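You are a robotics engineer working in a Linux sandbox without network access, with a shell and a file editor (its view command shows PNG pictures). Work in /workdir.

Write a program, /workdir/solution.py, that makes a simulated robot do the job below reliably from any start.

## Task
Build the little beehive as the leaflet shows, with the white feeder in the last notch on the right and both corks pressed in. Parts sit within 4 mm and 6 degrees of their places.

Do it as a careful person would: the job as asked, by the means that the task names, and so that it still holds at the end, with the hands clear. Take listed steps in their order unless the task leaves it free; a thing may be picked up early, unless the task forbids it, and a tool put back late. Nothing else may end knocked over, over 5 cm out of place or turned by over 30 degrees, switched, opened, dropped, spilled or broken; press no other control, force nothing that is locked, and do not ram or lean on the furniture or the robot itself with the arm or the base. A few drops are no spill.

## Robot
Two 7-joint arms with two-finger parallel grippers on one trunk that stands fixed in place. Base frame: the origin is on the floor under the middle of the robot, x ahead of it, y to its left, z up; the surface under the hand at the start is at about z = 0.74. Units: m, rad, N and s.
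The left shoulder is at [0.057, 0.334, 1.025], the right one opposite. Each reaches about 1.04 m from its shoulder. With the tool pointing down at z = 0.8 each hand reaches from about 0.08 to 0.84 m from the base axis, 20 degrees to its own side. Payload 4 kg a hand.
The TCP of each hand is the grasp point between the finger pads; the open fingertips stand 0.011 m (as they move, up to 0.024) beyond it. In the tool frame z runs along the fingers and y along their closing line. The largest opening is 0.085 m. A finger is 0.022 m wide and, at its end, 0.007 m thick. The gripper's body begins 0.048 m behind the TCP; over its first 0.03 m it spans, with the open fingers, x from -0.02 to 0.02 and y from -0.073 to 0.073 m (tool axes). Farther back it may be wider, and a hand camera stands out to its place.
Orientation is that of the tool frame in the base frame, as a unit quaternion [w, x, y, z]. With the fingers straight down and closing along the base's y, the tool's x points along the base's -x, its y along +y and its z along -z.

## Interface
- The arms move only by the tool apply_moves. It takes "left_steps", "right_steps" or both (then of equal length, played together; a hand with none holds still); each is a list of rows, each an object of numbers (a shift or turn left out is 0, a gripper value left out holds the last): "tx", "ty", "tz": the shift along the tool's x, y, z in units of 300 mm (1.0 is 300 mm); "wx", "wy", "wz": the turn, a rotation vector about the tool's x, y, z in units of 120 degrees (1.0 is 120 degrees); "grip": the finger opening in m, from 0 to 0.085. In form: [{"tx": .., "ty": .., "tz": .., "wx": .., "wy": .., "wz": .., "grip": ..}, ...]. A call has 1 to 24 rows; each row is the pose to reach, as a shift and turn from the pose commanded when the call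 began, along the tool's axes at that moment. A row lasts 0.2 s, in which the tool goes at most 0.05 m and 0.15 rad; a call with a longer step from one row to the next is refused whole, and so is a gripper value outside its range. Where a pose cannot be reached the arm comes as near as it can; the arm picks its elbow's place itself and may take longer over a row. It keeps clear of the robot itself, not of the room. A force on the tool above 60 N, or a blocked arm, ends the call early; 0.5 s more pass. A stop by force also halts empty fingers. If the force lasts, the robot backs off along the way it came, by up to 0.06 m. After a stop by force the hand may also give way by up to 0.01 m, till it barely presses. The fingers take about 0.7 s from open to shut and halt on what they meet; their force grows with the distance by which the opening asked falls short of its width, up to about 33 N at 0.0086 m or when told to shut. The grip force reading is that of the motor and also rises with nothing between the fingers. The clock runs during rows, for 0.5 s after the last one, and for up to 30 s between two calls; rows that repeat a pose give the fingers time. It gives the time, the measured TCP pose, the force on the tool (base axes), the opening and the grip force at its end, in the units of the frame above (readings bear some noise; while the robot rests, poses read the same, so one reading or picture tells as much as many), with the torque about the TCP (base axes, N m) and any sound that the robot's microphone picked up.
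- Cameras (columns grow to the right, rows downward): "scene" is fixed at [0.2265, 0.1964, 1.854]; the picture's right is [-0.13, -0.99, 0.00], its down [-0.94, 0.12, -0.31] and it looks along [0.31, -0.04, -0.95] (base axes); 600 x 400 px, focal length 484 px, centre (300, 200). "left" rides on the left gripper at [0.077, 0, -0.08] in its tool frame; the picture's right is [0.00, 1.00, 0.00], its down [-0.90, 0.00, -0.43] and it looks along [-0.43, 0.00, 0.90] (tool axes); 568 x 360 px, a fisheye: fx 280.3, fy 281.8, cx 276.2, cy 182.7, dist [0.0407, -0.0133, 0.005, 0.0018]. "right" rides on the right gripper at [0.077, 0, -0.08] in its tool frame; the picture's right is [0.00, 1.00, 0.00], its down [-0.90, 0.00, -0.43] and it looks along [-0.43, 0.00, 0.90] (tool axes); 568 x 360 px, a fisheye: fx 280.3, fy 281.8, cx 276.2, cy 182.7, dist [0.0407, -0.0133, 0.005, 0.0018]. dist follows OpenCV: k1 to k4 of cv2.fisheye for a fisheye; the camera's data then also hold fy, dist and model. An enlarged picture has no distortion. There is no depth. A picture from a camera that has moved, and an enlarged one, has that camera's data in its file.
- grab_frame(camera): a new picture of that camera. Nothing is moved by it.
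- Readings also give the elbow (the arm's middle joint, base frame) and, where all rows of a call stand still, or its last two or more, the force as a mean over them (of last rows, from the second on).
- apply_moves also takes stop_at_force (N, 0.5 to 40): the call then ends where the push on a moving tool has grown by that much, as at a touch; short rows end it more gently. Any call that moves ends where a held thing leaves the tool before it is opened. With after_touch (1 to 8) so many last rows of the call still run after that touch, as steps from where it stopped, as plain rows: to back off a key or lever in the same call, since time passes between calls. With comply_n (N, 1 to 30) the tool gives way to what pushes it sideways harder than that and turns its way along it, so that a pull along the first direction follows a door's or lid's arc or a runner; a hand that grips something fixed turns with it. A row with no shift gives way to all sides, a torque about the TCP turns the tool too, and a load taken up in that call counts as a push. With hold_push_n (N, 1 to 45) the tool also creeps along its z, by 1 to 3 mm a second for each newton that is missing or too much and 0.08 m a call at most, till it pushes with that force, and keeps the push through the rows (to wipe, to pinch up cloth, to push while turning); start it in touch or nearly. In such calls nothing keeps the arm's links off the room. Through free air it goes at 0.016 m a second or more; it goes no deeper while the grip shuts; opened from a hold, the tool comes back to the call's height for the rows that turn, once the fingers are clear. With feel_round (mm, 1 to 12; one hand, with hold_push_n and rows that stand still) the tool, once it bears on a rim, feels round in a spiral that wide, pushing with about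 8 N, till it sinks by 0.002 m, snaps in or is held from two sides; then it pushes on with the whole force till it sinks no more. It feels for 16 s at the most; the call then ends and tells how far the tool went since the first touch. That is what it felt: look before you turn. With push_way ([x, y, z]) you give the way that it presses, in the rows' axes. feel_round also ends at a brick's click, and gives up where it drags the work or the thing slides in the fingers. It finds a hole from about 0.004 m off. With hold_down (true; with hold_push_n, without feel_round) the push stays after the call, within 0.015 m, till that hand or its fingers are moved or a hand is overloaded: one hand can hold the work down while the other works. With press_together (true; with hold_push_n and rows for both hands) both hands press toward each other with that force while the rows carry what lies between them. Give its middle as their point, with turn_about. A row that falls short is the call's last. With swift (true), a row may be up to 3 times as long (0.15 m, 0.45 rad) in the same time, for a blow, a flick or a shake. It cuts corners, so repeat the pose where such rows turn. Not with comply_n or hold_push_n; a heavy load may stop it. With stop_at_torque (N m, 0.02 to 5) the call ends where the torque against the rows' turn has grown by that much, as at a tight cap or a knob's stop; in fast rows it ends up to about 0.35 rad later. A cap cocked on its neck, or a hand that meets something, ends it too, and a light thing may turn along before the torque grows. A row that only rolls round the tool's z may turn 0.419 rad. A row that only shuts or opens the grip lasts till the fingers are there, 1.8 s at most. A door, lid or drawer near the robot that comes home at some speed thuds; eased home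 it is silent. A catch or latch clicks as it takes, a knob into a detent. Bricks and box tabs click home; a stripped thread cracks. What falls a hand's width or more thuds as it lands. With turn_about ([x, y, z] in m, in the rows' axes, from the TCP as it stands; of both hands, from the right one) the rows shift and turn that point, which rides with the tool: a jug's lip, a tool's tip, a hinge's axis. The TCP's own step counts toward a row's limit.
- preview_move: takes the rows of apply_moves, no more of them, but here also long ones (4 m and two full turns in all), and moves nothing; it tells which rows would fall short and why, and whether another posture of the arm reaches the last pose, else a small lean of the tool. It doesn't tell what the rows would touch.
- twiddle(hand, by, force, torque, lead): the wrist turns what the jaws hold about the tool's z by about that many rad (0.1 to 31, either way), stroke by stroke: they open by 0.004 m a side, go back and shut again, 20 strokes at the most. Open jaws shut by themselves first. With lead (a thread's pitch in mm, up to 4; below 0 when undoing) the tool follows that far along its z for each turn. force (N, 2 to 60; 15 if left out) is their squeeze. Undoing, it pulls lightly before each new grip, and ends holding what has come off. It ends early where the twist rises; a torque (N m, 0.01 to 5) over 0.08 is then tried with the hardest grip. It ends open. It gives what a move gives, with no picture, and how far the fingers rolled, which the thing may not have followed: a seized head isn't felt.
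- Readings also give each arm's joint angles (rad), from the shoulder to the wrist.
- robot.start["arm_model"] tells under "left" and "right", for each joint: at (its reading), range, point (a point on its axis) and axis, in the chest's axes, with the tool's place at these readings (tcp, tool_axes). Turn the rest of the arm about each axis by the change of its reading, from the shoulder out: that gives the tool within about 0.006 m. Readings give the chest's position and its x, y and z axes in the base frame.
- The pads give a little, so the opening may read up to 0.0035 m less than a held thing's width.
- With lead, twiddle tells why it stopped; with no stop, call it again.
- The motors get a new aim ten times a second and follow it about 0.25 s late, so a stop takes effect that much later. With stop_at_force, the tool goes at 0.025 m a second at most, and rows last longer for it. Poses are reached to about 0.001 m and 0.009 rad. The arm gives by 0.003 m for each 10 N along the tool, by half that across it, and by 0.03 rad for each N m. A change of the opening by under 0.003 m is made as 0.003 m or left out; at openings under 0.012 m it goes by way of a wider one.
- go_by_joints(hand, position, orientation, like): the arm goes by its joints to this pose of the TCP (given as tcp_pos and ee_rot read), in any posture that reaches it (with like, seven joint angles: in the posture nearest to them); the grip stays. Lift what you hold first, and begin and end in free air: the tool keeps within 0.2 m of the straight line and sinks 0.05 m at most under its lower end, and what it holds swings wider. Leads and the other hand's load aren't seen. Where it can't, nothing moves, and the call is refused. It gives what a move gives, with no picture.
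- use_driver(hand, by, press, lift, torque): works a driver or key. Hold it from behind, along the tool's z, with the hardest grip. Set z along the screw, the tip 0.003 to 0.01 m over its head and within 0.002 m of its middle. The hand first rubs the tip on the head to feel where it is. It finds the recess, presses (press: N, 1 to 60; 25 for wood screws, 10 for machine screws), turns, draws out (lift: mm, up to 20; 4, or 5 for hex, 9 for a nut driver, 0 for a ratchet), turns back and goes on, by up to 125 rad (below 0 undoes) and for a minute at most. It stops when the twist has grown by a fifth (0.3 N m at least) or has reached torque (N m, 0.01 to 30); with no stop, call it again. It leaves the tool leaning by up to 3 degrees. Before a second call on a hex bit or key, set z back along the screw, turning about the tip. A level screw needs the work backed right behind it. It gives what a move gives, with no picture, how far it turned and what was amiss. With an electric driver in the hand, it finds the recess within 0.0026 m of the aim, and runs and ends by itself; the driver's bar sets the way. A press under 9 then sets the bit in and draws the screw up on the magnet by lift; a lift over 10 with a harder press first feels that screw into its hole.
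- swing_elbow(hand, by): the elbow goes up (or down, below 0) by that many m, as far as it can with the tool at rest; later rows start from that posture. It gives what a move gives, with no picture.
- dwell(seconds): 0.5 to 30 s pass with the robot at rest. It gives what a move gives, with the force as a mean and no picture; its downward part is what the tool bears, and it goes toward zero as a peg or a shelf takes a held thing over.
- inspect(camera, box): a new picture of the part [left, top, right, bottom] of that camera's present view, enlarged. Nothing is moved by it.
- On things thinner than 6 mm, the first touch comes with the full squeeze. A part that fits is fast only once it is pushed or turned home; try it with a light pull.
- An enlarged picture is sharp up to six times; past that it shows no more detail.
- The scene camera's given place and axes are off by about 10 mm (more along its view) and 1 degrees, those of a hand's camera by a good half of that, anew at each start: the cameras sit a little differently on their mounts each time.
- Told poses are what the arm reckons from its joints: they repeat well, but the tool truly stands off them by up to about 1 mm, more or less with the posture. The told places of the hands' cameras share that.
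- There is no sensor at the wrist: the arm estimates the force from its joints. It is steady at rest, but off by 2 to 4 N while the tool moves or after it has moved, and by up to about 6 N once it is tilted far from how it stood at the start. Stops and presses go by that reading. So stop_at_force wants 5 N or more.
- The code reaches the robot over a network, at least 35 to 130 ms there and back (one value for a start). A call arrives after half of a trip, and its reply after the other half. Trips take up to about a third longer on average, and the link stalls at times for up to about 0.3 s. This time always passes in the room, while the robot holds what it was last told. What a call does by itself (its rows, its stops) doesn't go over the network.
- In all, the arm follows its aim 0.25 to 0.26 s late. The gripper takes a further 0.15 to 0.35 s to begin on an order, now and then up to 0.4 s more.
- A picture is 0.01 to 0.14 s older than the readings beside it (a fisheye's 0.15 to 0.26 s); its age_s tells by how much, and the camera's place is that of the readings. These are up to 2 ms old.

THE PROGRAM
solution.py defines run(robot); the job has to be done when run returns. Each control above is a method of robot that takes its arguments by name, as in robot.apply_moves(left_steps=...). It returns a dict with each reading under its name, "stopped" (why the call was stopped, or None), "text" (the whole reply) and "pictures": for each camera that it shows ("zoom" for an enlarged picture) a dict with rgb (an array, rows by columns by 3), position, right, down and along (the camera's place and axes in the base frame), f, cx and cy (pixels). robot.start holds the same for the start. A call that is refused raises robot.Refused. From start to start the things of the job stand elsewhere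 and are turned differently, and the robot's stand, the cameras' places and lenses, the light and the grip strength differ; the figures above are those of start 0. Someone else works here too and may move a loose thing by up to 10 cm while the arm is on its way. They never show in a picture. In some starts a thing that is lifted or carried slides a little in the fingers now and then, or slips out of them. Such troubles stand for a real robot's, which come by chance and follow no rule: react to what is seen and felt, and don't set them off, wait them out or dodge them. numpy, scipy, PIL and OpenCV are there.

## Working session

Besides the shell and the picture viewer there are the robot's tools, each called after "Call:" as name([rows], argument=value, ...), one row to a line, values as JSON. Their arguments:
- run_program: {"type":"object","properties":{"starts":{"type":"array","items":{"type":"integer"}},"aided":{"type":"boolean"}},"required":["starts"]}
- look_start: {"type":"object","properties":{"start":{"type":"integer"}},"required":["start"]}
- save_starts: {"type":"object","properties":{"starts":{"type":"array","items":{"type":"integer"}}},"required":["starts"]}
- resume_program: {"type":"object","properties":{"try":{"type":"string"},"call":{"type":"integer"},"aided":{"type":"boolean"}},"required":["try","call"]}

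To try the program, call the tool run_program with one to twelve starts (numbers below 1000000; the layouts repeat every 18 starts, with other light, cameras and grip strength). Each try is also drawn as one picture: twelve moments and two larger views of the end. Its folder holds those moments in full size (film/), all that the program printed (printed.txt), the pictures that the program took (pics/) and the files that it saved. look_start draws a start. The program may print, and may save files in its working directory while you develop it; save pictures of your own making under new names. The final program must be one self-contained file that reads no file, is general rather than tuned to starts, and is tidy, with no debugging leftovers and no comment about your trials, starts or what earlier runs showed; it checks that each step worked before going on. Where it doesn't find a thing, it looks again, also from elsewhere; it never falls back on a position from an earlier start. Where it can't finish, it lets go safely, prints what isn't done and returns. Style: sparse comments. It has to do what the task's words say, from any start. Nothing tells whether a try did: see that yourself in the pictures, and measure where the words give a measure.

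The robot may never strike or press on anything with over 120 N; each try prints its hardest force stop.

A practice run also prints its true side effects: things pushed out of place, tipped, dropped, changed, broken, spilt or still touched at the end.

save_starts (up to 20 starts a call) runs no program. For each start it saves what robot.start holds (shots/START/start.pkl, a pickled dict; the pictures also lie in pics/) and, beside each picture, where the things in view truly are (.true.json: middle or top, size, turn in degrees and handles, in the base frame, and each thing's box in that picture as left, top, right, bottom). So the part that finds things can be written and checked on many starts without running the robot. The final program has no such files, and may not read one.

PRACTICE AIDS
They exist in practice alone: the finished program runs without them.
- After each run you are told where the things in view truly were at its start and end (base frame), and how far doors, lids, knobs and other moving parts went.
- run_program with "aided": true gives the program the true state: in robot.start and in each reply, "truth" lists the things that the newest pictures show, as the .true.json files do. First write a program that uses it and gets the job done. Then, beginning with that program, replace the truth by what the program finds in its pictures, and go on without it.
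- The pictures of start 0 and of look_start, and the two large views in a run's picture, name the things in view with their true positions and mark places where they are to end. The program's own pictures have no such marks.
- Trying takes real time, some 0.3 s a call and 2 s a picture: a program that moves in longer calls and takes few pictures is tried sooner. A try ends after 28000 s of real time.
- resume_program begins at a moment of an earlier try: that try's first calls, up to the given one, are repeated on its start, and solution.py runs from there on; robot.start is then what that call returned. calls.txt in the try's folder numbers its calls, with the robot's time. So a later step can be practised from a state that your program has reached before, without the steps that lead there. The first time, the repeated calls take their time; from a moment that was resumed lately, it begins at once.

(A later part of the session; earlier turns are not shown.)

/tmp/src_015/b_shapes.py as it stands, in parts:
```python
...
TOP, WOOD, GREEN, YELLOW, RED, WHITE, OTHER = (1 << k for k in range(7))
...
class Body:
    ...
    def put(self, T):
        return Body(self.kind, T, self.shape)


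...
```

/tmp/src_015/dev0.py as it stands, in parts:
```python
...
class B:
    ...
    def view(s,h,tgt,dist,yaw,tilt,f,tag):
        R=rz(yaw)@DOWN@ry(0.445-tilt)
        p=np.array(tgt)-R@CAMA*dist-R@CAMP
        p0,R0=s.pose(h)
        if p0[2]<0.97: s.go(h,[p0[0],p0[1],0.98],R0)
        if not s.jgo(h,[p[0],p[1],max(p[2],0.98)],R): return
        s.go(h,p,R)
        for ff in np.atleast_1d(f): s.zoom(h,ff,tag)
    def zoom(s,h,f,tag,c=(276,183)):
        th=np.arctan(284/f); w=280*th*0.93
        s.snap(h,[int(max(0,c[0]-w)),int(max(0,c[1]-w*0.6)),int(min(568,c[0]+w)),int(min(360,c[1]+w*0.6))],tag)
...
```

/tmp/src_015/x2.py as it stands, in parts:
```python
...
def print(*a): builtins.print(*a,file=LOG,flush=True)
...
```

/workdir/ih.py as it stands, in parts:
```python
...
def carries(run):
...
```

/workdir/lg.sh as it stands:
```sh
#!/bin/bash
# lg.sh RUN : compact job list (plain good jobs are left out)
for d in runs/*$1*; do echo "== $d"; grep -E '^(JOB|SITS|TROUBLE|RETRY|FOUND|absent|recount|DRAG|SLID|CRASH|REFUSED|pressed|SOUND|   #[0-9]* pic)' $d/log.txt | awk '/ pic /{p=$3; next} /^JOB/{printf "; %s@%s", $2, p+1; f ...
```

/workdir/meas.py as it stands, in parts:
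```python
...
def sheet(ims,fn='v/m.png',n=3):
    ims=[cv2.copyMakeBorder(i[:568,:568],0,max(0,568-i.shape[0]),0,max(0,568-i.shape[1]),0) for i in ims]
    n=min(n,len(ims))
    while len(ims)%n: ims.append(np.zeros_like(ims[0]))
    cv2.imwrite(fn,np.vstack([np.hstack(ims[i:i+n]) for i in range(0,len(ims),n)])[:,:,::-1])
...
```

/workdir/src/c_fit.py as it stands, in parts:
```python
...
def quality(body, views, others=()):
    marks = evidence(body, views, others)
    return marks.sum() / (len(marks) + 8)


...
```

```bash
cd /workdir && cp -r src /tmp/src_018 && ./lg.sh 018_ && cat dev.py ov.py
```

```text
== runs/018_start0
 |FOUND roof 0.63  frame 0.64 frame 0.63 side 0.66 post 0.65 []; gate@22>table; screen@29; post@39; post@46; post@56; post@65; side@72; side@85 slid(-1,3,0°); back@100; front@115 slid(1,7,-0°); gate@127>front slid(-3,5,12°) sits(0.4,q0.55); frame@138 RETRY(5) slid(-1,6,0°); frame@154; frame@162; frame@171 |TROUBLE a part slipped out |recount []; frame@178 slid(2,8,0°); frame@186 slid(-1,5,-0°); feeder@195; roof@206; cork@219>roof; cork@226>roof pressed(True,True) pressed(True,True)
== runs/018_start10
 |FOUND  []; screen@22; post@29 slid(-2,4,1°); post@37; post@44 slid(-1,4,0°); post@51; side@61; side@73 slid(1,6,-0°); back@85 slid(1,5,-1°); front@100 slid(0,6,-0°); gate@112>table; gate@118>rack; gate@126>front; frame@136; frame@144; frame@152; frame@164; frame@172; feeder@180 |TROUBLE a part slipped out |recount []; feeder@186 slid(0,6,0°); roof@194; cork@208>roof |TROUBLE a part slipped out |recount []; cork@214>roof; cork@221>roof |TROUBLE the cork lies otherwise than it seemed |recount []; cork@228>roof |TROUBLE the cork is not where it was |recount []; cork@235>roof; cork@236>roof |TROUBLE the fingers did not close on the cork |recount [];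 cork@243>roof slid(-20,35,12°) sits(0.5,q0.35) |TROUBLE the cork is not seen in its place |recount ['cork'] |recount ['cork'] |recount ['cork'] |recount ['cork'] |recount ['cork'] |recount ['cork'] |recount ['cork'] |recount ['cork'] |recount ['cork']
== runs/018_start11
 |FOUND  []; screen@22; post@29; post@39; post@49; post@56; side@64; side@76; back@88; front@103; gate@118>table; gate@124>rack |REFUSED [-0.464 -0.063  0.     1.975 -0.042  1.141 -2.715]; gate@132>front; frame@141; frame@152; frame@160; frame@168; frame@179; feeder@188; roof@196; cork@209>roof; cork@219>roof pressed(True,True) pressed(True,True)
== runs/018_start12
 |FOUND  back 0.66 []; gate@22>table; gate@28>table; screen@29; post@36; post@44; post@54 slid(0,3,1°); post@62; side@69 |absent ['gate'] |recount []; side@74; side@86; back@98; front@110; gate@123>table; gate@129>rack; gate@140>front; frame@149; frame@159; frame@170; frame@181 |absent ['feeder'] |recount []; frame@186; frame@195; feeder@206; roof@216; cork@229>roof; cork@238>roof pressed(True,True) pressed(True,True)
== runs/018_start13
 |FOUND  []; screen@22; post@29; post@36; post@43; post@53 |absent ['side'] |recount []; post@55; side@62; side@77; back@92; front@104; gate@119>strip; gate@127>front slid(-5,6,-2°) RETRY(31) RETRY(31); frame@148; frame@159; frame@170; frame@178; frame@189; feeder@200; roof@211; cork@224>roof; cork@234>roof pressed(True,True) pressed(True,True)
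== runs/018_start16
 |FOUND  []; screen@22; post@30; post@38 slid(-0,5,1°); post@48 slid(0,13,0°); post@55; side@62; side@77; back@89; front@101 |recount [] |DRAG [0.025 0.    0.   ] |recount [] |DRAG [0.025 0.    0.   ] |recount [] |DRAG [0.025 0.    0.   ] |recount []; gate@136>strip; gate@144>front slid(-1,2,-2°); frame@154; frame@165; frame@175 |TROUBLE a part slipped out |recount []; frame@181; frame@190 |absent ['feeder'] |recount []; frame@195 sits(0.7,q0.4) |TROUBLE the frame is not seen in its place |recount ['frame'] |recount ['frame'] |recount ['frame'] |recount ['frame'] |recount ['frame']; frame@232 |TROUBLE a part slipped out |recount ['frame'] |recount ['frame'] |recount ['frame'] |recount ['frame'] |recount ['frame']; frame@262 slid(-8,-1,28°) slid(-4,4,16°) RETRY(122) RETRY(122) RETRY(123) RETRY(109) RETRY(98) RETRY(68) RETRY(68) RETRY(67) |TROUBLE the frame does not go in |recount ['frame'] |recount ['frame'] |recount ['frame'] |recount ['frame'] |recount ['frame'] |recount ['frame'] |recount ['frame'] |recount ['frame'] |recount ['frame'] |recount ['frame'] |recount ['frame'] |recount ['frame'] |recount ['frame'] |recount ['frame']
== runs/018_start5
 |FOUND  []; screen@22; post@29; post@36; post@46; post@56>table; post@64; side@71; side@83; back@95; front@108 |recount []
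== runs/018_start6
 |FOUND  frame 0.65 []; cork@22>table; screen@29; post@36; post@43; post@50; post@59>strip; post@65; side@72; side@84; back@96; front@108; gate@122>strip slid(-6,8,13°) RETRY(13) RETRY(13) RETRY(13) RETRY(13) RETRY(13) RETRY(13) RETRY(13) RETRY(13) |TROUBLE the gate does not go in slid(4,-6,-8°) RETRY(8) slid(2,-1,-5°) |recount [] |recount []; gate@189>strip RETRY(22); gate@202>front |REFUSED [0.987 0.294 0.    1.675 0.355 1.006 1.97 ] slid(-3,3,-1°); frame@215; frame@223; frame@234; frame@245; frame@256; feeder@264; roof@272 sits(2.6,q0.89); cork@285>roof; cork@292>roof pressed(True,True) pressed(True,True)
import pickle,glob,sys,json,os
os.environ['OMP_NUM_THREADS']=os.environ['OPENBLAS_NUM_THREADS']='1'
VERB=True
def note(*a):
    if VERB: print(*a)
def keep(*a): pass
def trace(*a): pass
for _n in['a_base','b_shapes','b2_kit','c_fit','d_find','e_arm','f_bench','g_plan','h_build']:
    if os.path.exists(f'src/{_n}.py'): exec(compile(open(f'src/{_n}.py').read(),f'src/{_n}.py','exec'))
cv2.setNumThreads(1)
_m=open('meas.py').read(); exec(_m[_m.index('def bundle'):_m.index('def rests')])
np.set_printoptions(precision=2,suppress=True,linewidth=200,legacy='1.25')
def load(run):
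    L=pickle.load(open(glob.glob(f'runs/{run}/log.pkl')[0],'rb')); cams={h:Camera() for h in HANDS}
    L=[l for l in L if l['h']!='scene']
    for h in cams:
        if any(l['h']==h for l in L): cams[h].balance([l['pic']['rgb'] for l in L if l['h']==h])
    return L,[View(l['pic'],cams[l['h']],[hand_at(pose(*l['pose']),l['st'][l['h']+'_opening'],False)]) for l in L],cams
class Run:
    def __init__(s,name):
        s.dir=sorted(glob.glob(f'runs/*{name}'))[-1]; s.K=[]; f=open(s.dir+'/keep.pkl','rb')
        while True:
            try: s.K.append(pickle.load(f))
            except EOFError: break
        s.cams={h:Camera() for h in HANDS}; s.meta=[k for k in s.K if k[1]=='view']
        for k in s.K:
            if k[1]=='camera': s.cams[k[2]].mount,s.cams[k[2]].cast=k[3:5]
        s.files=sorted(glob.glob(s.dir+'/pics/*_zoom.png'),key=lambda f:int(os.path.basename(f).split('_')[0]))
    def view(s,i):
        p=json.load(open(s.files[i][:-3]+'json')); p['rgb']=cv2.imread(s.files[i])[:,:,::-1].copy(); m=s.meta[i]
        v=View(p,s.cams[m[2]],[hand_at(m[3],m[4],False)]); v.tool=m[3]; return v
def dataset(l):
    if l in(1,4,6,12,14,17):
        L,V,cams=load(f'007_start{l}'); M=pickle.load(open('mounts.pkl','rb'))
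        for h in cams: cams[h].mount=M[l][h]
        return V
    r=Run(f'011_start{108+l}'); return [r.view(i) for i in range(21)]
def drawb(v,bodies):
    im=v.rgb.copy()
    for b in bodies:
        P=apply(b.T,b.shape.edge)
        for u in v.project(P[v.sees(P,bodies)]): cv2.circle(im,tuple((u*16).round().astype(int)),10,(0,0,255),-1,cv2.LINE_AA,4)
    return im
def truth(s):
    T={}
    for c in['scene','left','right']:
        for t in json.load(open(f'shots/{s%18}/pics/000_{c}.true.json'))['things']: T[(t['name'],tuple(t['centre']))]=t
    return list(T.values())
NAMES={'hive floor':'floor','floor screen':'screen','corner post':'post','hive side':'side','hive back':'back','hive front':'front','entrance gate':'gate','comb frame':'frame'}
PAL=np.array([[120,60,60],[230,200,150],[0,160,0],[255,220,0],[255,0,0],[255,255,255],[0,0,0],[0,200,255],[255,0,255]],np.uint8)
def topview(bodies,n=0.33,spots=()):
    im=np.full((int(1000*n),int(1400*n),3),255,np.uint8)
    P=lambda p:np.c_[(0.75-p[:,1]),(1.1-p[:,0])]*1000*n
    for p in P(np.array(spots).reshape(-1,3)): im[int(p[1])%im.shape[0],int(p[0])%im.shape[1]]=0
    boxes=[(c[:,2].max(),c,col,b.kind) for b in bodies for c,col in zip(apply(b.T,b.shape.corners),b.shape.colours)]
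    for z,c,col,k in sorted(boxes,key=lambda x:x[0]):
        g=int(220-(z-TABLE)*500); rgb={WOOD:(220,180,120),GREEN:(0,140,0),YELLOW:(240,200,0),RED:(255,0,0),WHITE:(170,220,255)}.get(col,(g,g,g))
        if k in('post','cork'): rgb=(130,60,0)
        cv2.fillConvexPoly(im,cv2.convexHull(P(c).round().astype(np.int32)),rgb)
    return im
def scene(s):
    K,cl,spots=pickle.load(open(f'v/known{s}.pkl','rb'))
    return [Body(k,T) for k,T in K],Body('clutter',pose(EZ*TABLE),Shape(cl,pitch=0)),spots
import types
def bench_at(run,pic=1e9):
    r=Run(run); s=int(r.dir.split('start')[-1]); b=Bench(types.SimpleNamespace(start=pickle.load(open(f'shots/{s%18}/start.pkl','rb'))))
    b.things=[Body(k,T) for k,T in [k for k in r.K if k[1]=='scene' and k[0]<=pic][-1][2]]
    g=[k for k in r.K if k[1]=='ground'][-1]; b.clutter=Body('clutter',pose(EZ*TABLE),Shape(g[2],pitch=0)); b.spots=g[3]
    b.hive=b.loose('floor')
    for kind in SLOTS:
        if any(x.kind==SLOTS[kind][0] for x in b.hive): b.hive+=[p for sl in empty_slots(kind,b.hive) for p in b.loose(kind) if gap(p.T,sl[0].aim())[0]<0.004]
    return r,b
def wrap(a): return (a + np.pi) % (2 * np.pi) - np.pi
def zoom(v,b,size=190,others=()):
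    c=v.project(b.middle+b.T[:3,2]*0.0); k=568/size; M=np.array([[k,0,284-k*c[0]],[0,k,284-k*c[1]]]); im=cv2.warpAffine(v.rgb,M,(568,568),flags=cv2.INTER_CUBIC)
    P=apply(b.T,b.shape.edge)
    for u in v.project(P[v.sees(P,[b,*others])]): cv2.circle(im,tuple(((M@np.r_[u,1])*16).round().astype(int)),16,(0,0,255),-1,cv2.LINE_AA,4)
    return im
# ov.py RUN pic ids... : overlays
exec(open('dev.py').read())
r=Run(sys.argv[1]); ims=[]
for a in sys.argv[2:]:
    i=int(a.rstrip('r')); v=r.view(i); sc=[k for k in r.K if k[1]=='scene' and k[0]<=i] or [k for k in r.K if k[1]=='scene'][:1]
    im=v.rgb.copy() if a[-1]=='r' else drawb(v,[Body(k,T) for k,T in sc[-1][2]]); cv2.putText(im,a,(5,25),0,0.8,(255,255,0),2); ims.append(im)
sheet(ims)
```

```bash
cd /workdir && awk '/pic 126/,/pic 138/' runs/018_start0/log.txt | cut -c1-190; timeout 100 python3 ov.py 018_start0 127 128 129 130 131 132 133 134 135 136 137 137r
```

```text
   #381 pic 126
SITS front 0.8 0.9 642.0 [ 0.5 -0.5 -0.3] [ 0.1 -0.1  0.1]
JOB gate [0.452 0.21  0.749] to front left 3.2 0.0178 [40. 50.]
   #382 647s/1057 l jgo [456.  303.9 950.2] F [-0.8 -1.7 -0.9] o 0.0852 q [-0.39  0.5   0.02  1.79 -0.66  1.28 -0.78]
   #383 648s/1058 l move [455.7 303.5 839.3] F [-0.4 -0.6  0.2] o 0.0852
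   #384 pic 127
spot gate 0.8 [ 3.  -0.3 -1.3] [ 0.1 -0.1  0.3]
   #385 650s/1063 l grip 0.042 [455.7 303.6 839.6] F [-0.3 -1.1  0.1] o 0.042
   #386 652s/1065 l move stop_at_f=7.0 [457.5 271.3 800.1] F [-0.4 -1.1  0.3] o 0.0416
   #387 pic 128
spot gate 0.83 [-0.2 -0.2 -0.4] [ 0.   0.  -0.1]
   #388 654s/1067 l move stop_at_f=7.0 [456.  266.4 795.1] F [-0.2 -1.1  0.2] o 0.042
   #389 656s/1068 l move stop_at_f=7.0 [456.7 252.7 778.5] F [-0.1 -0.8 -0.3] o 0.0416
   #390 657s/1069 l move stop_at_f=7.0 [455.9 245.  769.6] F [-0.5 -0.4  0. ] o 0.0416
   #391 659s/1071 l grip 0.000 [455.9 245.1 769.7] F [-0.5 -0.5  0. ] o 0.018
   #392 662s/1073 l move stop_at_f=12 [455.4 245.6 823.1] F [-0.7 -1.1 -0.4] o 0.018
   #393 664s/1076 l move [454.4 245.9 983.9] F [ 0.  -1.2 -0.3] o 0.018
   #394 674s/1086 l jgo [ 606.4  188.7 1010.1] F [-0.9 -1.5 -0.9] o 0.018 q [-0.19  0.7  -0.03  1.33 -0.86  1.39  2.02]
   #395 675s/1088 l move [605.8 189.2 899.3] F [-1.  -1.   0.6] o 0.018
   #396 pic 129
SLID gate [-2.7  0.4  4.7] [-0.1 12.1  0.1]
   host 0.72 [ 1.2 -0.5  0.4] [ 0.  -0.1  0.1]
   held 0.79 [ -0.2 -15.7   2.9] [-12.1  -0.2  -0.1] off [-2.1  3.8 67.2] [-12.    0.   -0.3]
   #397 677s/1091 l move stop_at_f=7.0 [607.8 189.  905.3] F [-0.3 -1.7  0. ] o 0.018
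   #398 pic 130
   host 0.74 [ 0.1  0.4 -0.2] [-0. -0.  0.]
   held 0.79 [-0.2  0.1 -0.3] [ 0. -0. -0.] off [-0.3 18.3 64.8] [ 0.2  0.1 -0. ]
   #399 679s/1095 l move stop_at_f=7.0 [607.5 174.7 886.7] F [-0.3 -1.   0.4] o 0.018
   #400 pic 131
   host 0.77 [-0.3  0.2 -0.3] [0.1 0.  0. ]
   held 0.81 [ 0.4  0.5 -0.2] [-0.  0.  0.] off [ 0.2  4.3 46.4] [-0.1 -0.1  0. ]
   #401 681s/1098 l move stop_at_f=7.0 [606.9 169.3 877.6] F [-0.2 -1.1 -0.8] o 0.018
   #402 pic 132
   host 0.77 [0.1 0.  0.2] [ 0. -0. -0.]
   held 0.75 [-0.   0.2 -0.2] [0. 0. 0.] off [-0.5 -1.1 36.9] [-0.1 -0.   0. ]
   #403 682s/1101 l move stop_at_f=7.0 [607.2 169.6 878. ] F [-0.2 -1.  -0.9] o 0.018
   #404 pic 133
   host 0.77 [-0.1 -0.1 -0.1] [ 0.  0. -0.]
   held 0.73 [-0.1 -0.1  0. ] [ 0. -0. -0.] off [-0.3 -0.9 37.5] [-0.1 -0.   0. ]
   #405 685s/1106 l move stop_at_f=7.0 [607.5 169.8 866.2] F [-0.5 -1.3  0.3] o 0.018
   #406 pic 134
   host 0.77 [-0.   0.   0.2] [ 0.1 -0.   0. ]
   held 0.69 [ 0.2 -0.   0.2] [-0.1  0.   0.1] off [-0.  -0.8 25.8] [-0.3  0.2  0. ]
   #407 687s/1111 l move stop_at_f=7.0 [607.5 169.9 844.9] F [-0.5 -1.9  1.2] o 0.018
   #408 pic 135
   host 0.78 [-0.2 -0.2  0.4] [0.1 0.  0. ]
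   held 0.62 [-0.1 -0.5  0.2] [ 0.1  0.  -0. ] off [ 0.3 -1.1  4.4] [-0.4 -0.   0. ]
   #409 690s/1117 l move stop_at_f=7.0 [607.7 170.  838. ] F [-0.3 -1.5  0. ] o 0.018
   down -2.7510695390825513
   #410 pic 136
   host 0.8 [ 0.1  0.2 -0.2] [-0.1  0.  -0. ]
   held 0.7 [-0.1  0.3 -0.2] [-0. -0. -0.] off [ 0.3 -0.2 -2.7] [ 0.3 -0.   0.1]
   #411 691s/1121 l grip 0.042 [607.6 169.8 837.1] F [ 0.  -1.6  0.1] o 0.042
   #412 693s/1122 l move stop_at_f=10 [607.4 188.5 860.9] F [ 0.7 -1.1  0.8] o 0.042
   #413 694s/1123 l move [606.3 225.  908.5] F [-1.4 -1.  -0.8] o 0.042
   #414 696s/1124 l grip 0.085 [606.5 224.6 908.8] F [-1.2 -1.3 -0.4] o 0.0852
   #415 pic 137
SITS gate 0.4 0.55 695.6 [0.  0.4 0.2] [ 0.2  0.1 -0.1]
JOB frame [ 0.462 -0.133  0.804] to floor left 2.2 0.011800000000000001 [15. 15.]
   #416 698s/1128 l move [606.5 224.4 944.7] F [-1.1 -0.6 -0.6] o 0.0852
   #417 703s/1132 l jgo [529.2  42.6 952. ] F [-0.1 -0.9  1.2] o 0.0852 q [ 0.44  0.65  0.03  1.26 -0.25  1.26  0.5 ]
   #418 708s/1135 l jgo [ 434.9 -132.2 1022.4] F [-0.9  0.5 -0.4] o 0.0852 q [ 1.01  0.6   0.02  1.14  0.22  1.26 -1.04]
   #419 709s/1136 l move [ 435.1 -131.9  952.6] F [-1.   0.   0.1] o 0.0852
   #420 pic 138
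```

View /workdir/v/m.png

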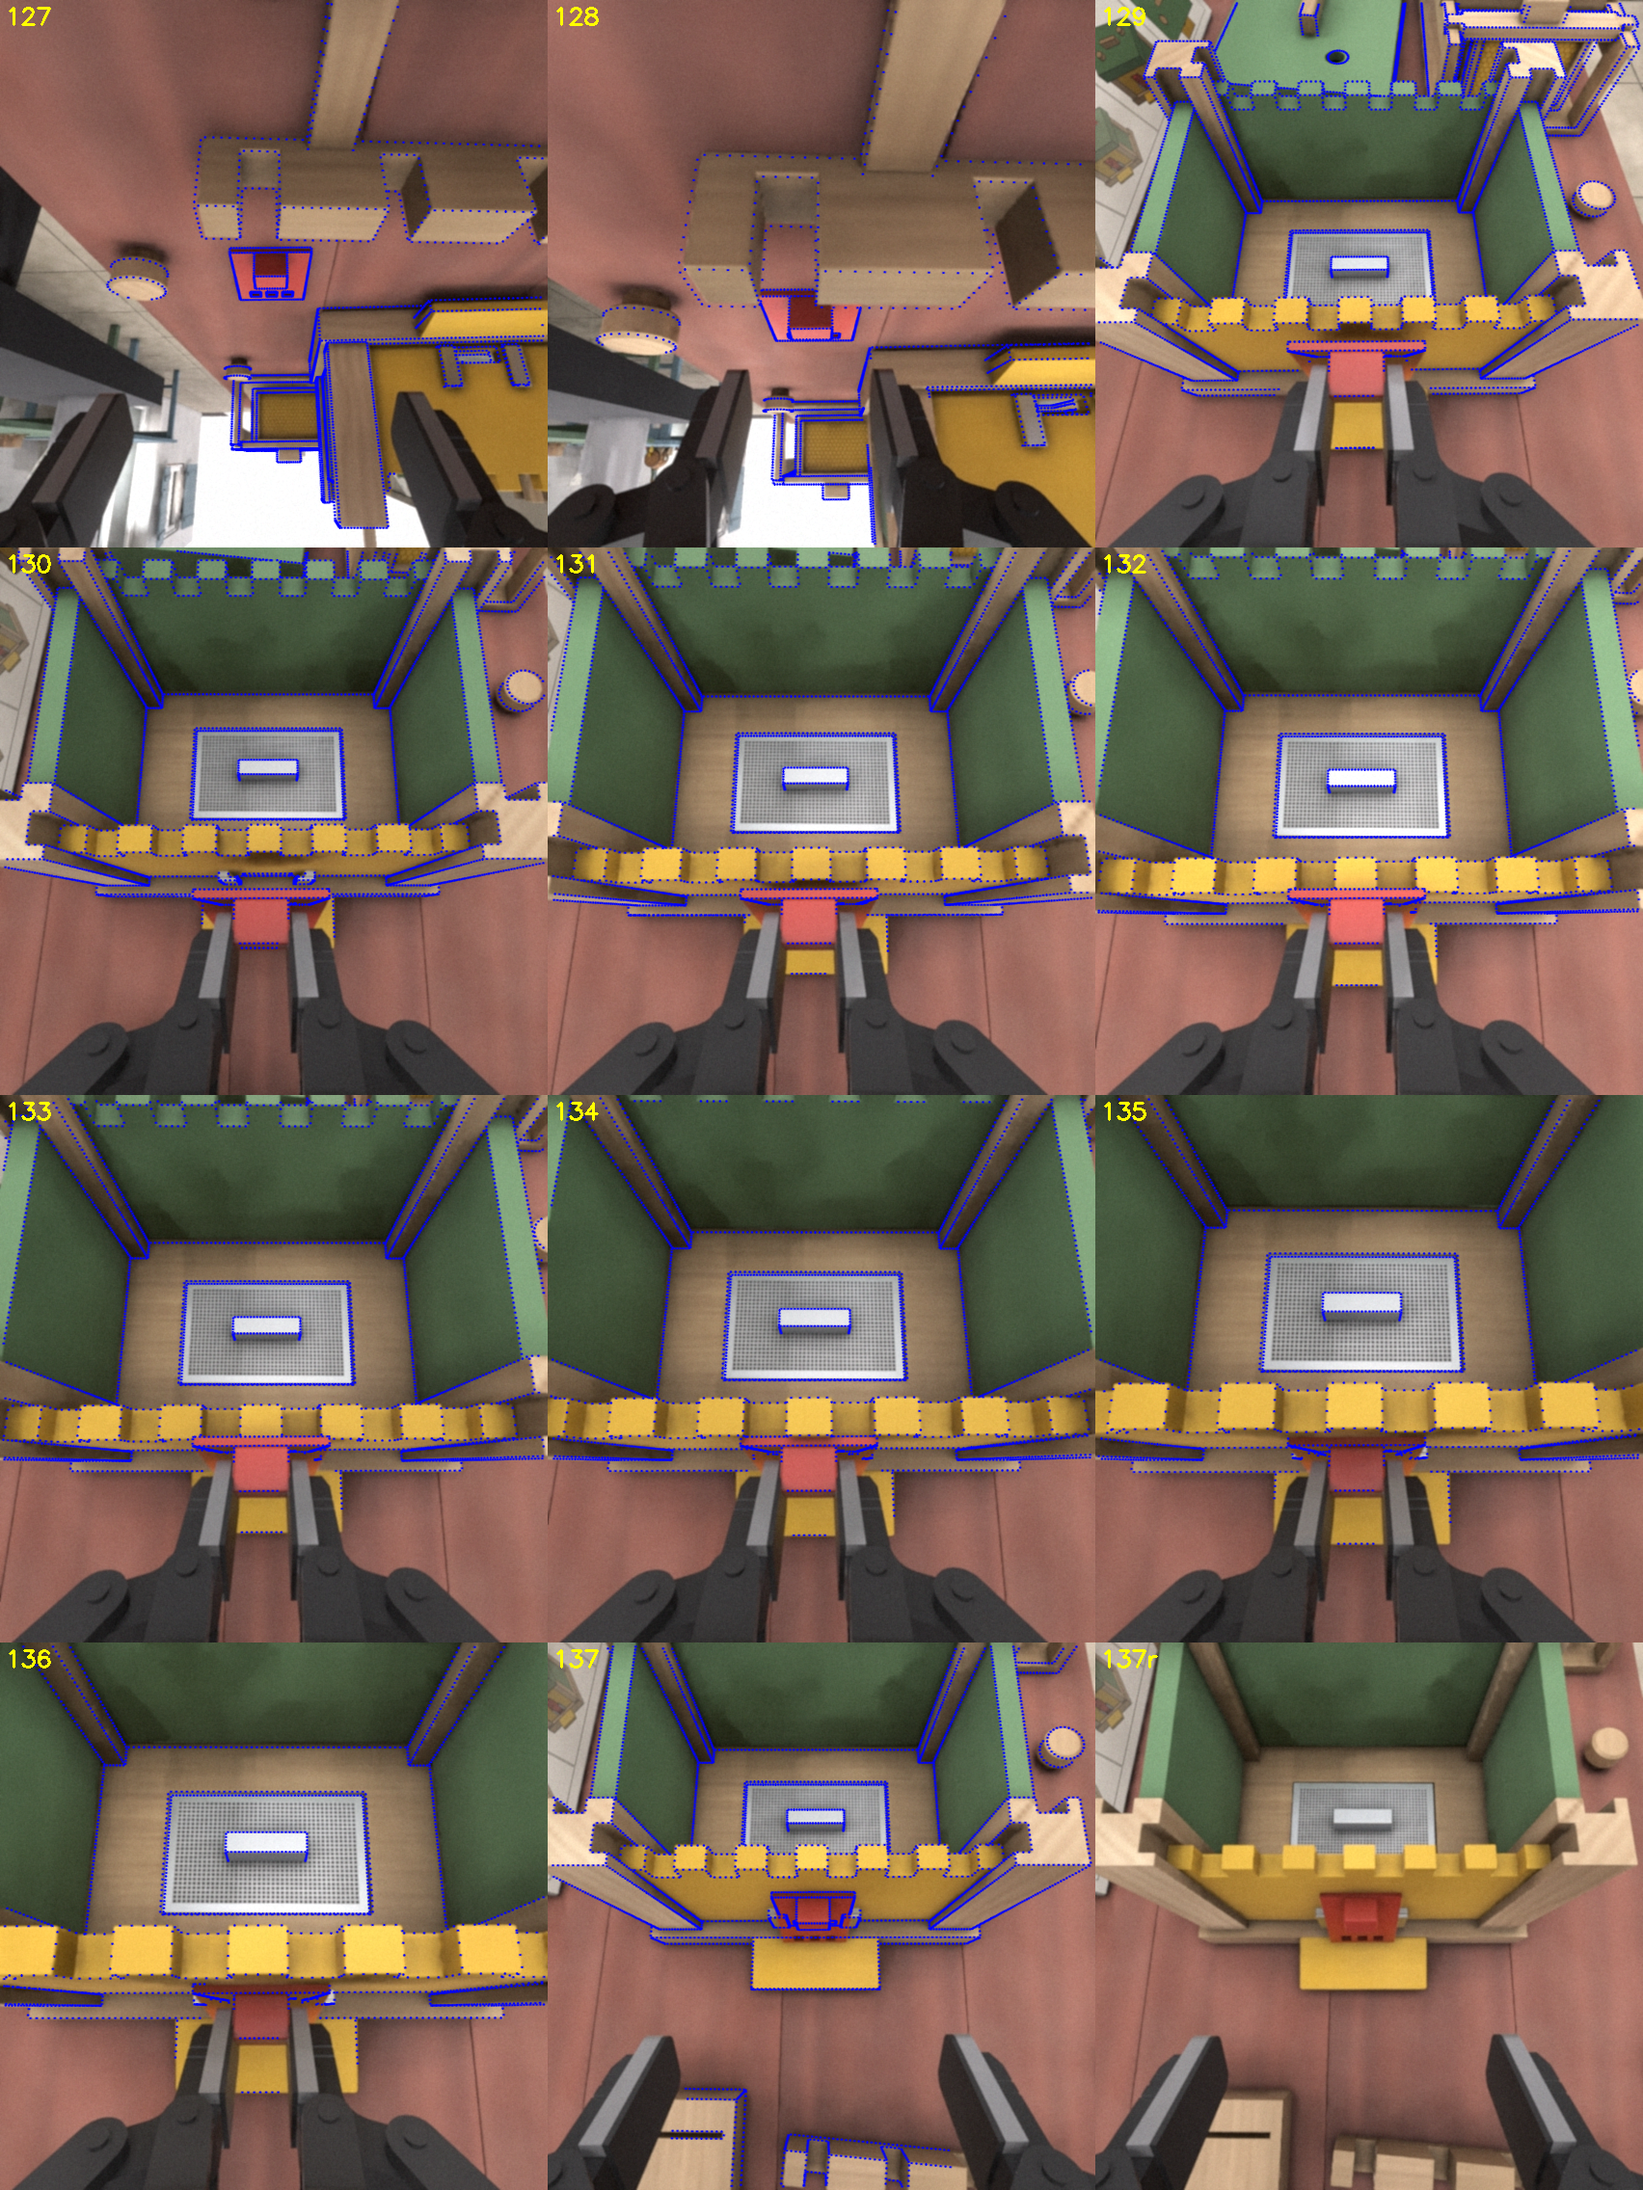

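```bash
cd /workdir && cat ih.py; timeout 200 python3 ih.py 018_start0 018_start6 018_start13 018_start16 018_start10 2>&1 | tail -70 | cut -c1-200
```

```text
# in-hand dataset: list of carries, each a list of sights with truth
exec(open('dev.py').read())
import re
def carries(run):
    r=Run(run); L=open(r.dir+'/log.txt').read().split('\nJOB ')[1:]; S={k[0]:k[2] for k in r.K if k[1]=='scene'}
    for job in L:
        kind=job.split()[0]; pics=[int(x) for x in re.findall(r'pic (\d+)\n(?:SLID.*\n)?(?:   host.*\n)?   held',job)]
        if not pics or kind not in NAMES.values(): continue
        head=job.split('\n')[0]; to=re.search(r' to (\w+)',head)[1]; width=float(re.search(r'(?:left|right) \S+ (\S+)',head)[1])
        m=re.search(r'held \S+ \[(.*?)\] \[(.*?)\]',job); d0=np.array(m[1].split(),float)*MM; w0=np.radians(np.array(m[2].split(),float))
        out=[]; taken=None
        for p in pics:
            tool=r.meta[p][3]; B=[Body(k,T) for k,T in S[p]]; part=min([b for b in B if b.kind==kind],key=lambda b:b.shape.distance(apply(inv(b.T),apply(tool,.015*EZ))[None])[0])
            if taken is None: taken=inv(tool)@pose(part.T[:3,3]-d0,rot(-w0)@part.T[:3,:3])
            tr=r.meta[p][5]; t=min([t for t in tr if NAMES.get(t['name'])==kind],key=lambda t:norm(part.middle-t['centre']))
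            fl=[b for b in B if b.kind=='floor'][0]; bias=(fl.middle-[t for t in tr if t['name']=='hive floor'][0]['centre'])*[1,1,0]
            out.append(dict(p=p,tool=tool,part=part,others=[b for b in B if b is not part],c=np.array(t['centre'])+bias,tilt=t['tilt']))
        yield r,kind,to,width,taken,out
def err(part,s):
    tilt=np.degrees(np.arccos(min(1,abs(part.T[2,2])))); return np.r_[(part.middle-s['c'])*1000,tilt-min(s['tilt'],180-s['tilt'])]
if __name__=='__main__' and sys.argv[0]=='ih.py':
  for run in sys.argv[1:]:
    for r,kind,to,width,taken,S in carries(run):
        E=np.array([err(s['part'],s) for s in S]); E0=np.array([err(s['part'].put(s['tool']@taken),s) for s in S]); w=np.abs(E).max(1).argmax()
        if to in('floor','front') and (np.abs(E).max()>2.5 or np.abs(E0).max()>2.5) or kind=='gate': print(run[2:],kind,to,S[0]['p'],'blind',E0[0].round(0),'fit first',E[0].round(0),'worst',S[w]['p'],E[w].round(0))
8_start0 gate table 24 blind [-1.  2.  0. -0.] fit first [-1.  1.  0. -0.] worst 27 [-2.  1.  0. -0.]
8_start0 post floor 41 blind [ 0.  0. -2.  0.] fit first [-0.  1. -3.  1.] worst 41 [-0.  1. -3.  1.]
8_start0 post floor 48 blind [-0.  1. -2. -1.] fit first [-1.  1. -2. -1.] worst 51 [-1.  0. -2. -0.]
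8_start0 side floor 87 blind [-0.  1.  2.  1.] fit first [-1.  1.  2.  1.] worst 98 [-1.  0. -3.  1.]
8_start0 front floor 117 blind [-2.  2.  6.  0.] fit first [-1.  1. -1.  1.] worst 125 [-1.  0. -2.  0.]
8_start0 gate front 129 blind [-1.  1. -1. -1.] fit first [-1. -8. -1. 11.] worst 130 [ -1.  -7.  -4. -12.]
8_start0 frame floor 140 blind [-1.  1.  3.  1.] fit first [-2.  1.  3.  1.] worst 144 [-1.  1.  3. -1.]
8_start0 frame floor 180 blind [-0.  1.  7.  0.] fit first [ 0.  1. -0.  0.] worst 184 [-2.  0.  0.  0.]
8_start0 frame floor 188 blind [-1.  1. 10.  0.] fit first [-1.  0.  5.  1.] worst 188 [-1.  0.  5.  1.]
8_start6 gate strip 124 blind [0. 1. 1. 0.] fit first [-0.  1. -0.  0.] worst 144 [  0.  -7.  -6. -14.]
8_start6 gate strip 191 blind [-1. -1.  0. -0.] fit first [-2. -1. -0. -0.] worst 196 [-2. -1.  0. -1.]
8_start6 gate front 204 blind [-3.  0.  1. -2.] fit first [ 2.  0. -0. -0.] worst 211 [ 2. -0. -0. -1.]
8_start13 gate strip 121 blind [ 1. -0.  0.  0.] fit first [ 0. -1.  1.  0.] worst 125 [ 0. -1. -0. -1.]
8_start13 gate front 129 blind [ 4.  2.  2. -2.] fit first [-3.  1. -3. -0.] worst 146 [-3.  1. -4. -1.]
8_start16 post floor 40 blind [ 0.  1.  5. -1.] fit first [ 0.  1. -0. -0.] worst 42 [ 1.  1. -0.  0.]
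8_start16 post floor 50 blind [ 0. -1. 12. -1.] fit first [ 0. -1. -1. -0.] worst 50 [ 0. -1. -1. -0.]
8_start16 side floor 64 blind [-2.  0.  3.  0.] fit first [-0.  0.  2.  0.] worst 64 [-0.  0.  2.  0.]
8_start16 gate strip 138 blind [1. 1. 1. 0.] fit first [0. 0. 1. 0.] worst 142 [ 0.  1. -1.  0.]
8_start16 gate front 146 blind [ 2.  2.  1. -1.] fit first [-0.  1. -1.  1.] worst 146 [-0.  1. -1.  1.]
8_start16 frame floor 264 blind [3. 0. 2. 2.] fit first [ 2. -0.  1.  1.] worst 275 [-6.  1.  0. -1.]
8_start10 screen floor 24 blind [ 1. -0.  3.  0.] fit first [0. 0. 1. 1.] worst 27 [ 1. -0.  2.  0.]
8_start10 post floor 31 blind [ 0. -0.  4. -1.] fit first [-0. -0. -1.  0.] worst 34 [ 0.  1. -1.  0.]
8_start10 post floor 46 blind [ 1. -1.  4. -1.] fit first [ 0. -0. -1. -0.] worst 47 [-0. -0. -1.  0.]
8_start10 side floor 75 blind [1. 0. 5. 0.] fit first [ 1.  0. -1.  0.] worst 79 [ 2.  1. -0.  0.]
8_start10 back floor 87 blind [-0.  0.  6. -0.] fit first [-0. -0.  0.  0.] worst 88 [-0. -1. -0.  0.]
8_start10 front floor 102 blind [1. 1. 6. 0.] fit first [ 0.  1. -0.  1.] worst 110 [ 1. -0. -0.  0.]
8_start10 gate table 114 blind [ 1. -0. -0. -0.] fit first [ 1. -1. -0.  1.] worst 116 [ 1. -1. -1.  0.]
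8_start10 gate rack 120 blind [ 1.  1.  2. -0.] fit first [-0.  1.  1.  0.] worst 123 [ 0.  0.  1. -0.]
8_start10 gate front 128 blind [ 2.  0.  1. -1.] fit first [ 1. -1.  1. -0.] worst 130 [ 2. -0. -0.  0.]
```

```bash
cd /workdir && cat > t36.py <<'E'
exec(open('ih.py').read().split("if __name__")[0])
ims=[]
for run,p0 in (('018_start0',129),('018_start6',124),('018_start13',129),('018_start6',204)):
  for r,kind,to,width,taken,S in carries(run):
    if kind=='gate' and S[0]['p']==p0:
        held={k[0]:k for k in r.K if k[1]=='held'}
        print(run,[ (s['p'],round(quality(s['part'],[r.view(s['p'])],s['others']),2),round(quality(s['part'].put(s['tool']@taken),[r.view(s['p'])],s['others']),2)) for s in S[:9]])
        s=S[0] if run!='018_start6' or p0!=124 else S[3]; v=r.view(s['p']); b=s['part'].put(s['tool']@taken)
        ims+=[zoom(v,b,200,s['others']),zoom(v,s['part'],200,s['others'])]
        lab=v.rgb.copy(); lab[v.labels==RED]=(255,0,0); v.rgb=lab; ims.append(zoom(v,b,200,s['others']))
sheet(ims)
E
timeout 200 python3 t36.py; awk '/pic 123/,/pic 131/' runs/018_start6/log.txt | cut -c1-150
```

```text
018_start0 [(129, 0.79, 0.17), (130, 0.79, 0.26), (131, 0.81, 0.33), (132, 0.75, 0.32), (133, 0.73, 0.24), (134, 0.69, 0.31), (135, 0.62, 0.24), (136, 0.68, 0.22)]
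018_start6 [(124, 0.53, 0.54), (125, 0.48, 0.55), (126, 0.85, 0.49), (127, 0.82, 0.8), (128, 0.82, 0.85), (129, 0.82, 0.81), (130, 0.85, 0.79), (131, 0.82, 0.83), (132, 0.83, 0.85)]
018_start13 [(129, 0.73, 0.44), (130, 0.79, 0.46), (131, 0.83, 0.43), (132, 0.82, 0.4), (133, 0.83, 0.39), (134, 0.81, 0.39), (135, 0.82, 0.39), (136, 0.79, 0.39), (137, 0.75, 0.41)]
018_start6 [(204, 0.89, 0.39), (205, 0.89, 0.42), (206, 0.85, 0.44), (207, 0.84, 0.39), (208, 0.85, 0.44), (209, 0.85, 0.44), (210, 0.89, 0.51), (211, 0.84, 0.44), (212, 0.81, 0.42)]
   #410 pic 123
spot gate 0.9 [-0.  -0.4 -0.1] [-0.  0.  0.]
   #411 734s/1156 l move stop_at_f=7.0 [507.4 296.5 803.4] F [ 0.9 -0.1  3.3] o 0.0692
   #412 735s/1157 l move stop_at_f=7.0 [514.4 290.2 783.2] F [-1.   0.8  2.1] o 0.0692
   #413 737s/1158 l move stop_at_f=7.0 [517.2 287.1 772.1] F [-1.2  1.   3.4] o 0.0692
   #414 739s/1160 l grip 0.000 [517.  287.1 772.1] F [-0.9  0.5  2.6] o 0.0448
   #415 742s/1162 l move stop_at_f=12 [516.8 286.7 825.9] F [-1.1  0.3  2.7] o 0.0448
   #416 744s/1166 l move [516.  287.3 935.9] F [-0.1  0.9  1.5] o 0.0448
   #417 756s/1177 l jgo [684.9 120.3 977.2] F [ 0.4 -0.9  2.4] o 0.0448 q [-0.06  0.91 -0.04  1.01 -0.86  1.37  1.86]
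   #418 758s/1178 l move [685.5 120.5 868. ] F [-0.2 -1.   3.2] o 0.0448
   #419 pic 124
   host 0.88 [ 0.3 -0.1 -0.1] [-0.  0.  0.]
   held 0.53 [-0.5 -0.  -0.7] [0.3 0.2 0.1] off [ 0.1 -0.3 52.2] [ 0. -0.  0.]
   #420 760s/1182 l move stop_at_f=7.0 [685.  121.1 846.1] F [ 0.1 -1.3  1.7] o 0.0448
   #421 pic 125
   host 0.84 [ 0.4  0.1 -0.1] [0. 0. 0.]
   held 0.48 [0.9 0.2 0.3] [ 0.1 -0.2  0. ] off [-0.   0.6 30.7] [ 0.2 -0.1  0.1]
   #422 762s/1185 l move stop_at_f=7.0 [685.2 120.5 840.2] F [ 0.1 -1.1  2.2] o 0.0448
   #423 pic 126
SLID gate [-6.3 -0.3  7.9] [ 0.2 13.3 -0.1]
   host 0.64 [-0.1  0.1  0.1] [-0.  -0.  -0.1]
   held 0.85 [ -0.1 -17.3  -4.8] [-13.6   0.1   0.2] off [  0.  -17.9  19.9] [-13.8   0.2   0.3]
   #424 764s/1189 l move stop_at_f=7.0 [685.5 120.3 851.1] F [-0.5 -0.6  2.2] o 0.0448
   #425 pic 127
   host 0.82 [-0.  -0.2 -0.1] [0. 0. 0.]
   held 0.82 [-0.1 -0.4 -0.1] [ 0.1 -0.   0. ] off [ 0.6  0.2 25.9] [ 0.3 -0.2  0.1]
   #426 765s/1192 l move stop_at_f=7.0 [685.3 120.  849.5] F [0.2 0.  1.9] o 0.0448
   #427 pic 128
   host 0.8 [-0.1  0.   0.2] [ 0. -0.  0.]
   held 0.82 [-0.   0.4  0. ] [-0.1  0.   0. ] off [ 0.4  0.  24.1] [ 0.1 -0.1 -0. ]
   #428 768s/1196 l move stop_at_f=7.0 [684.7 120.2 839.2] F [-0.3 -1.   1.8] o 0.0448
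   #429 pic 129
   host 0.8 [ 0.2 -0.1 -0.1] [-0.  0.  0.]
   held 0.82 [ 0.3 -0.1 -0.1] [0.1 0.  0. ] off [-0.2  0.2 13.8] [ 0.2 -0.1 -0. ]
   #430 769s/1199 l move stop_at_f=7.0 [685.3 120.8 838.3] F [-1.  -1.1  2.1] o 0.0448 STOP stopped in row 2 (left hand): the force on the tool change
   #431 770s/1199 l move stop_at_f=12.0 [685.4 120.  838.4] F [-2.   0.5 13.1] o 0.0448
RETRY gate 0.012981644845588391
   #432 773s/1202 l move stop_at_f=15 [684.8 118.7 878. ] F [-0.2  0.3  2. ] o 0.0448
   #433 pic 130
   host 0.74 [0.1 0.2 0.1] [ 0. -0.  0.]
   held 0.85 [-0.2  0.1  0.1] [-0. -0. -0.] off [-0.4 -0.6 52.5] [ 0.7 -0.1 -0. ]
   #434 775s/1206 l move stop_at_f=7.0 [685.6 120.1 856.2] F [ 0.1 -1.4  2.3] o 0.0448
   #435 pic 131
```

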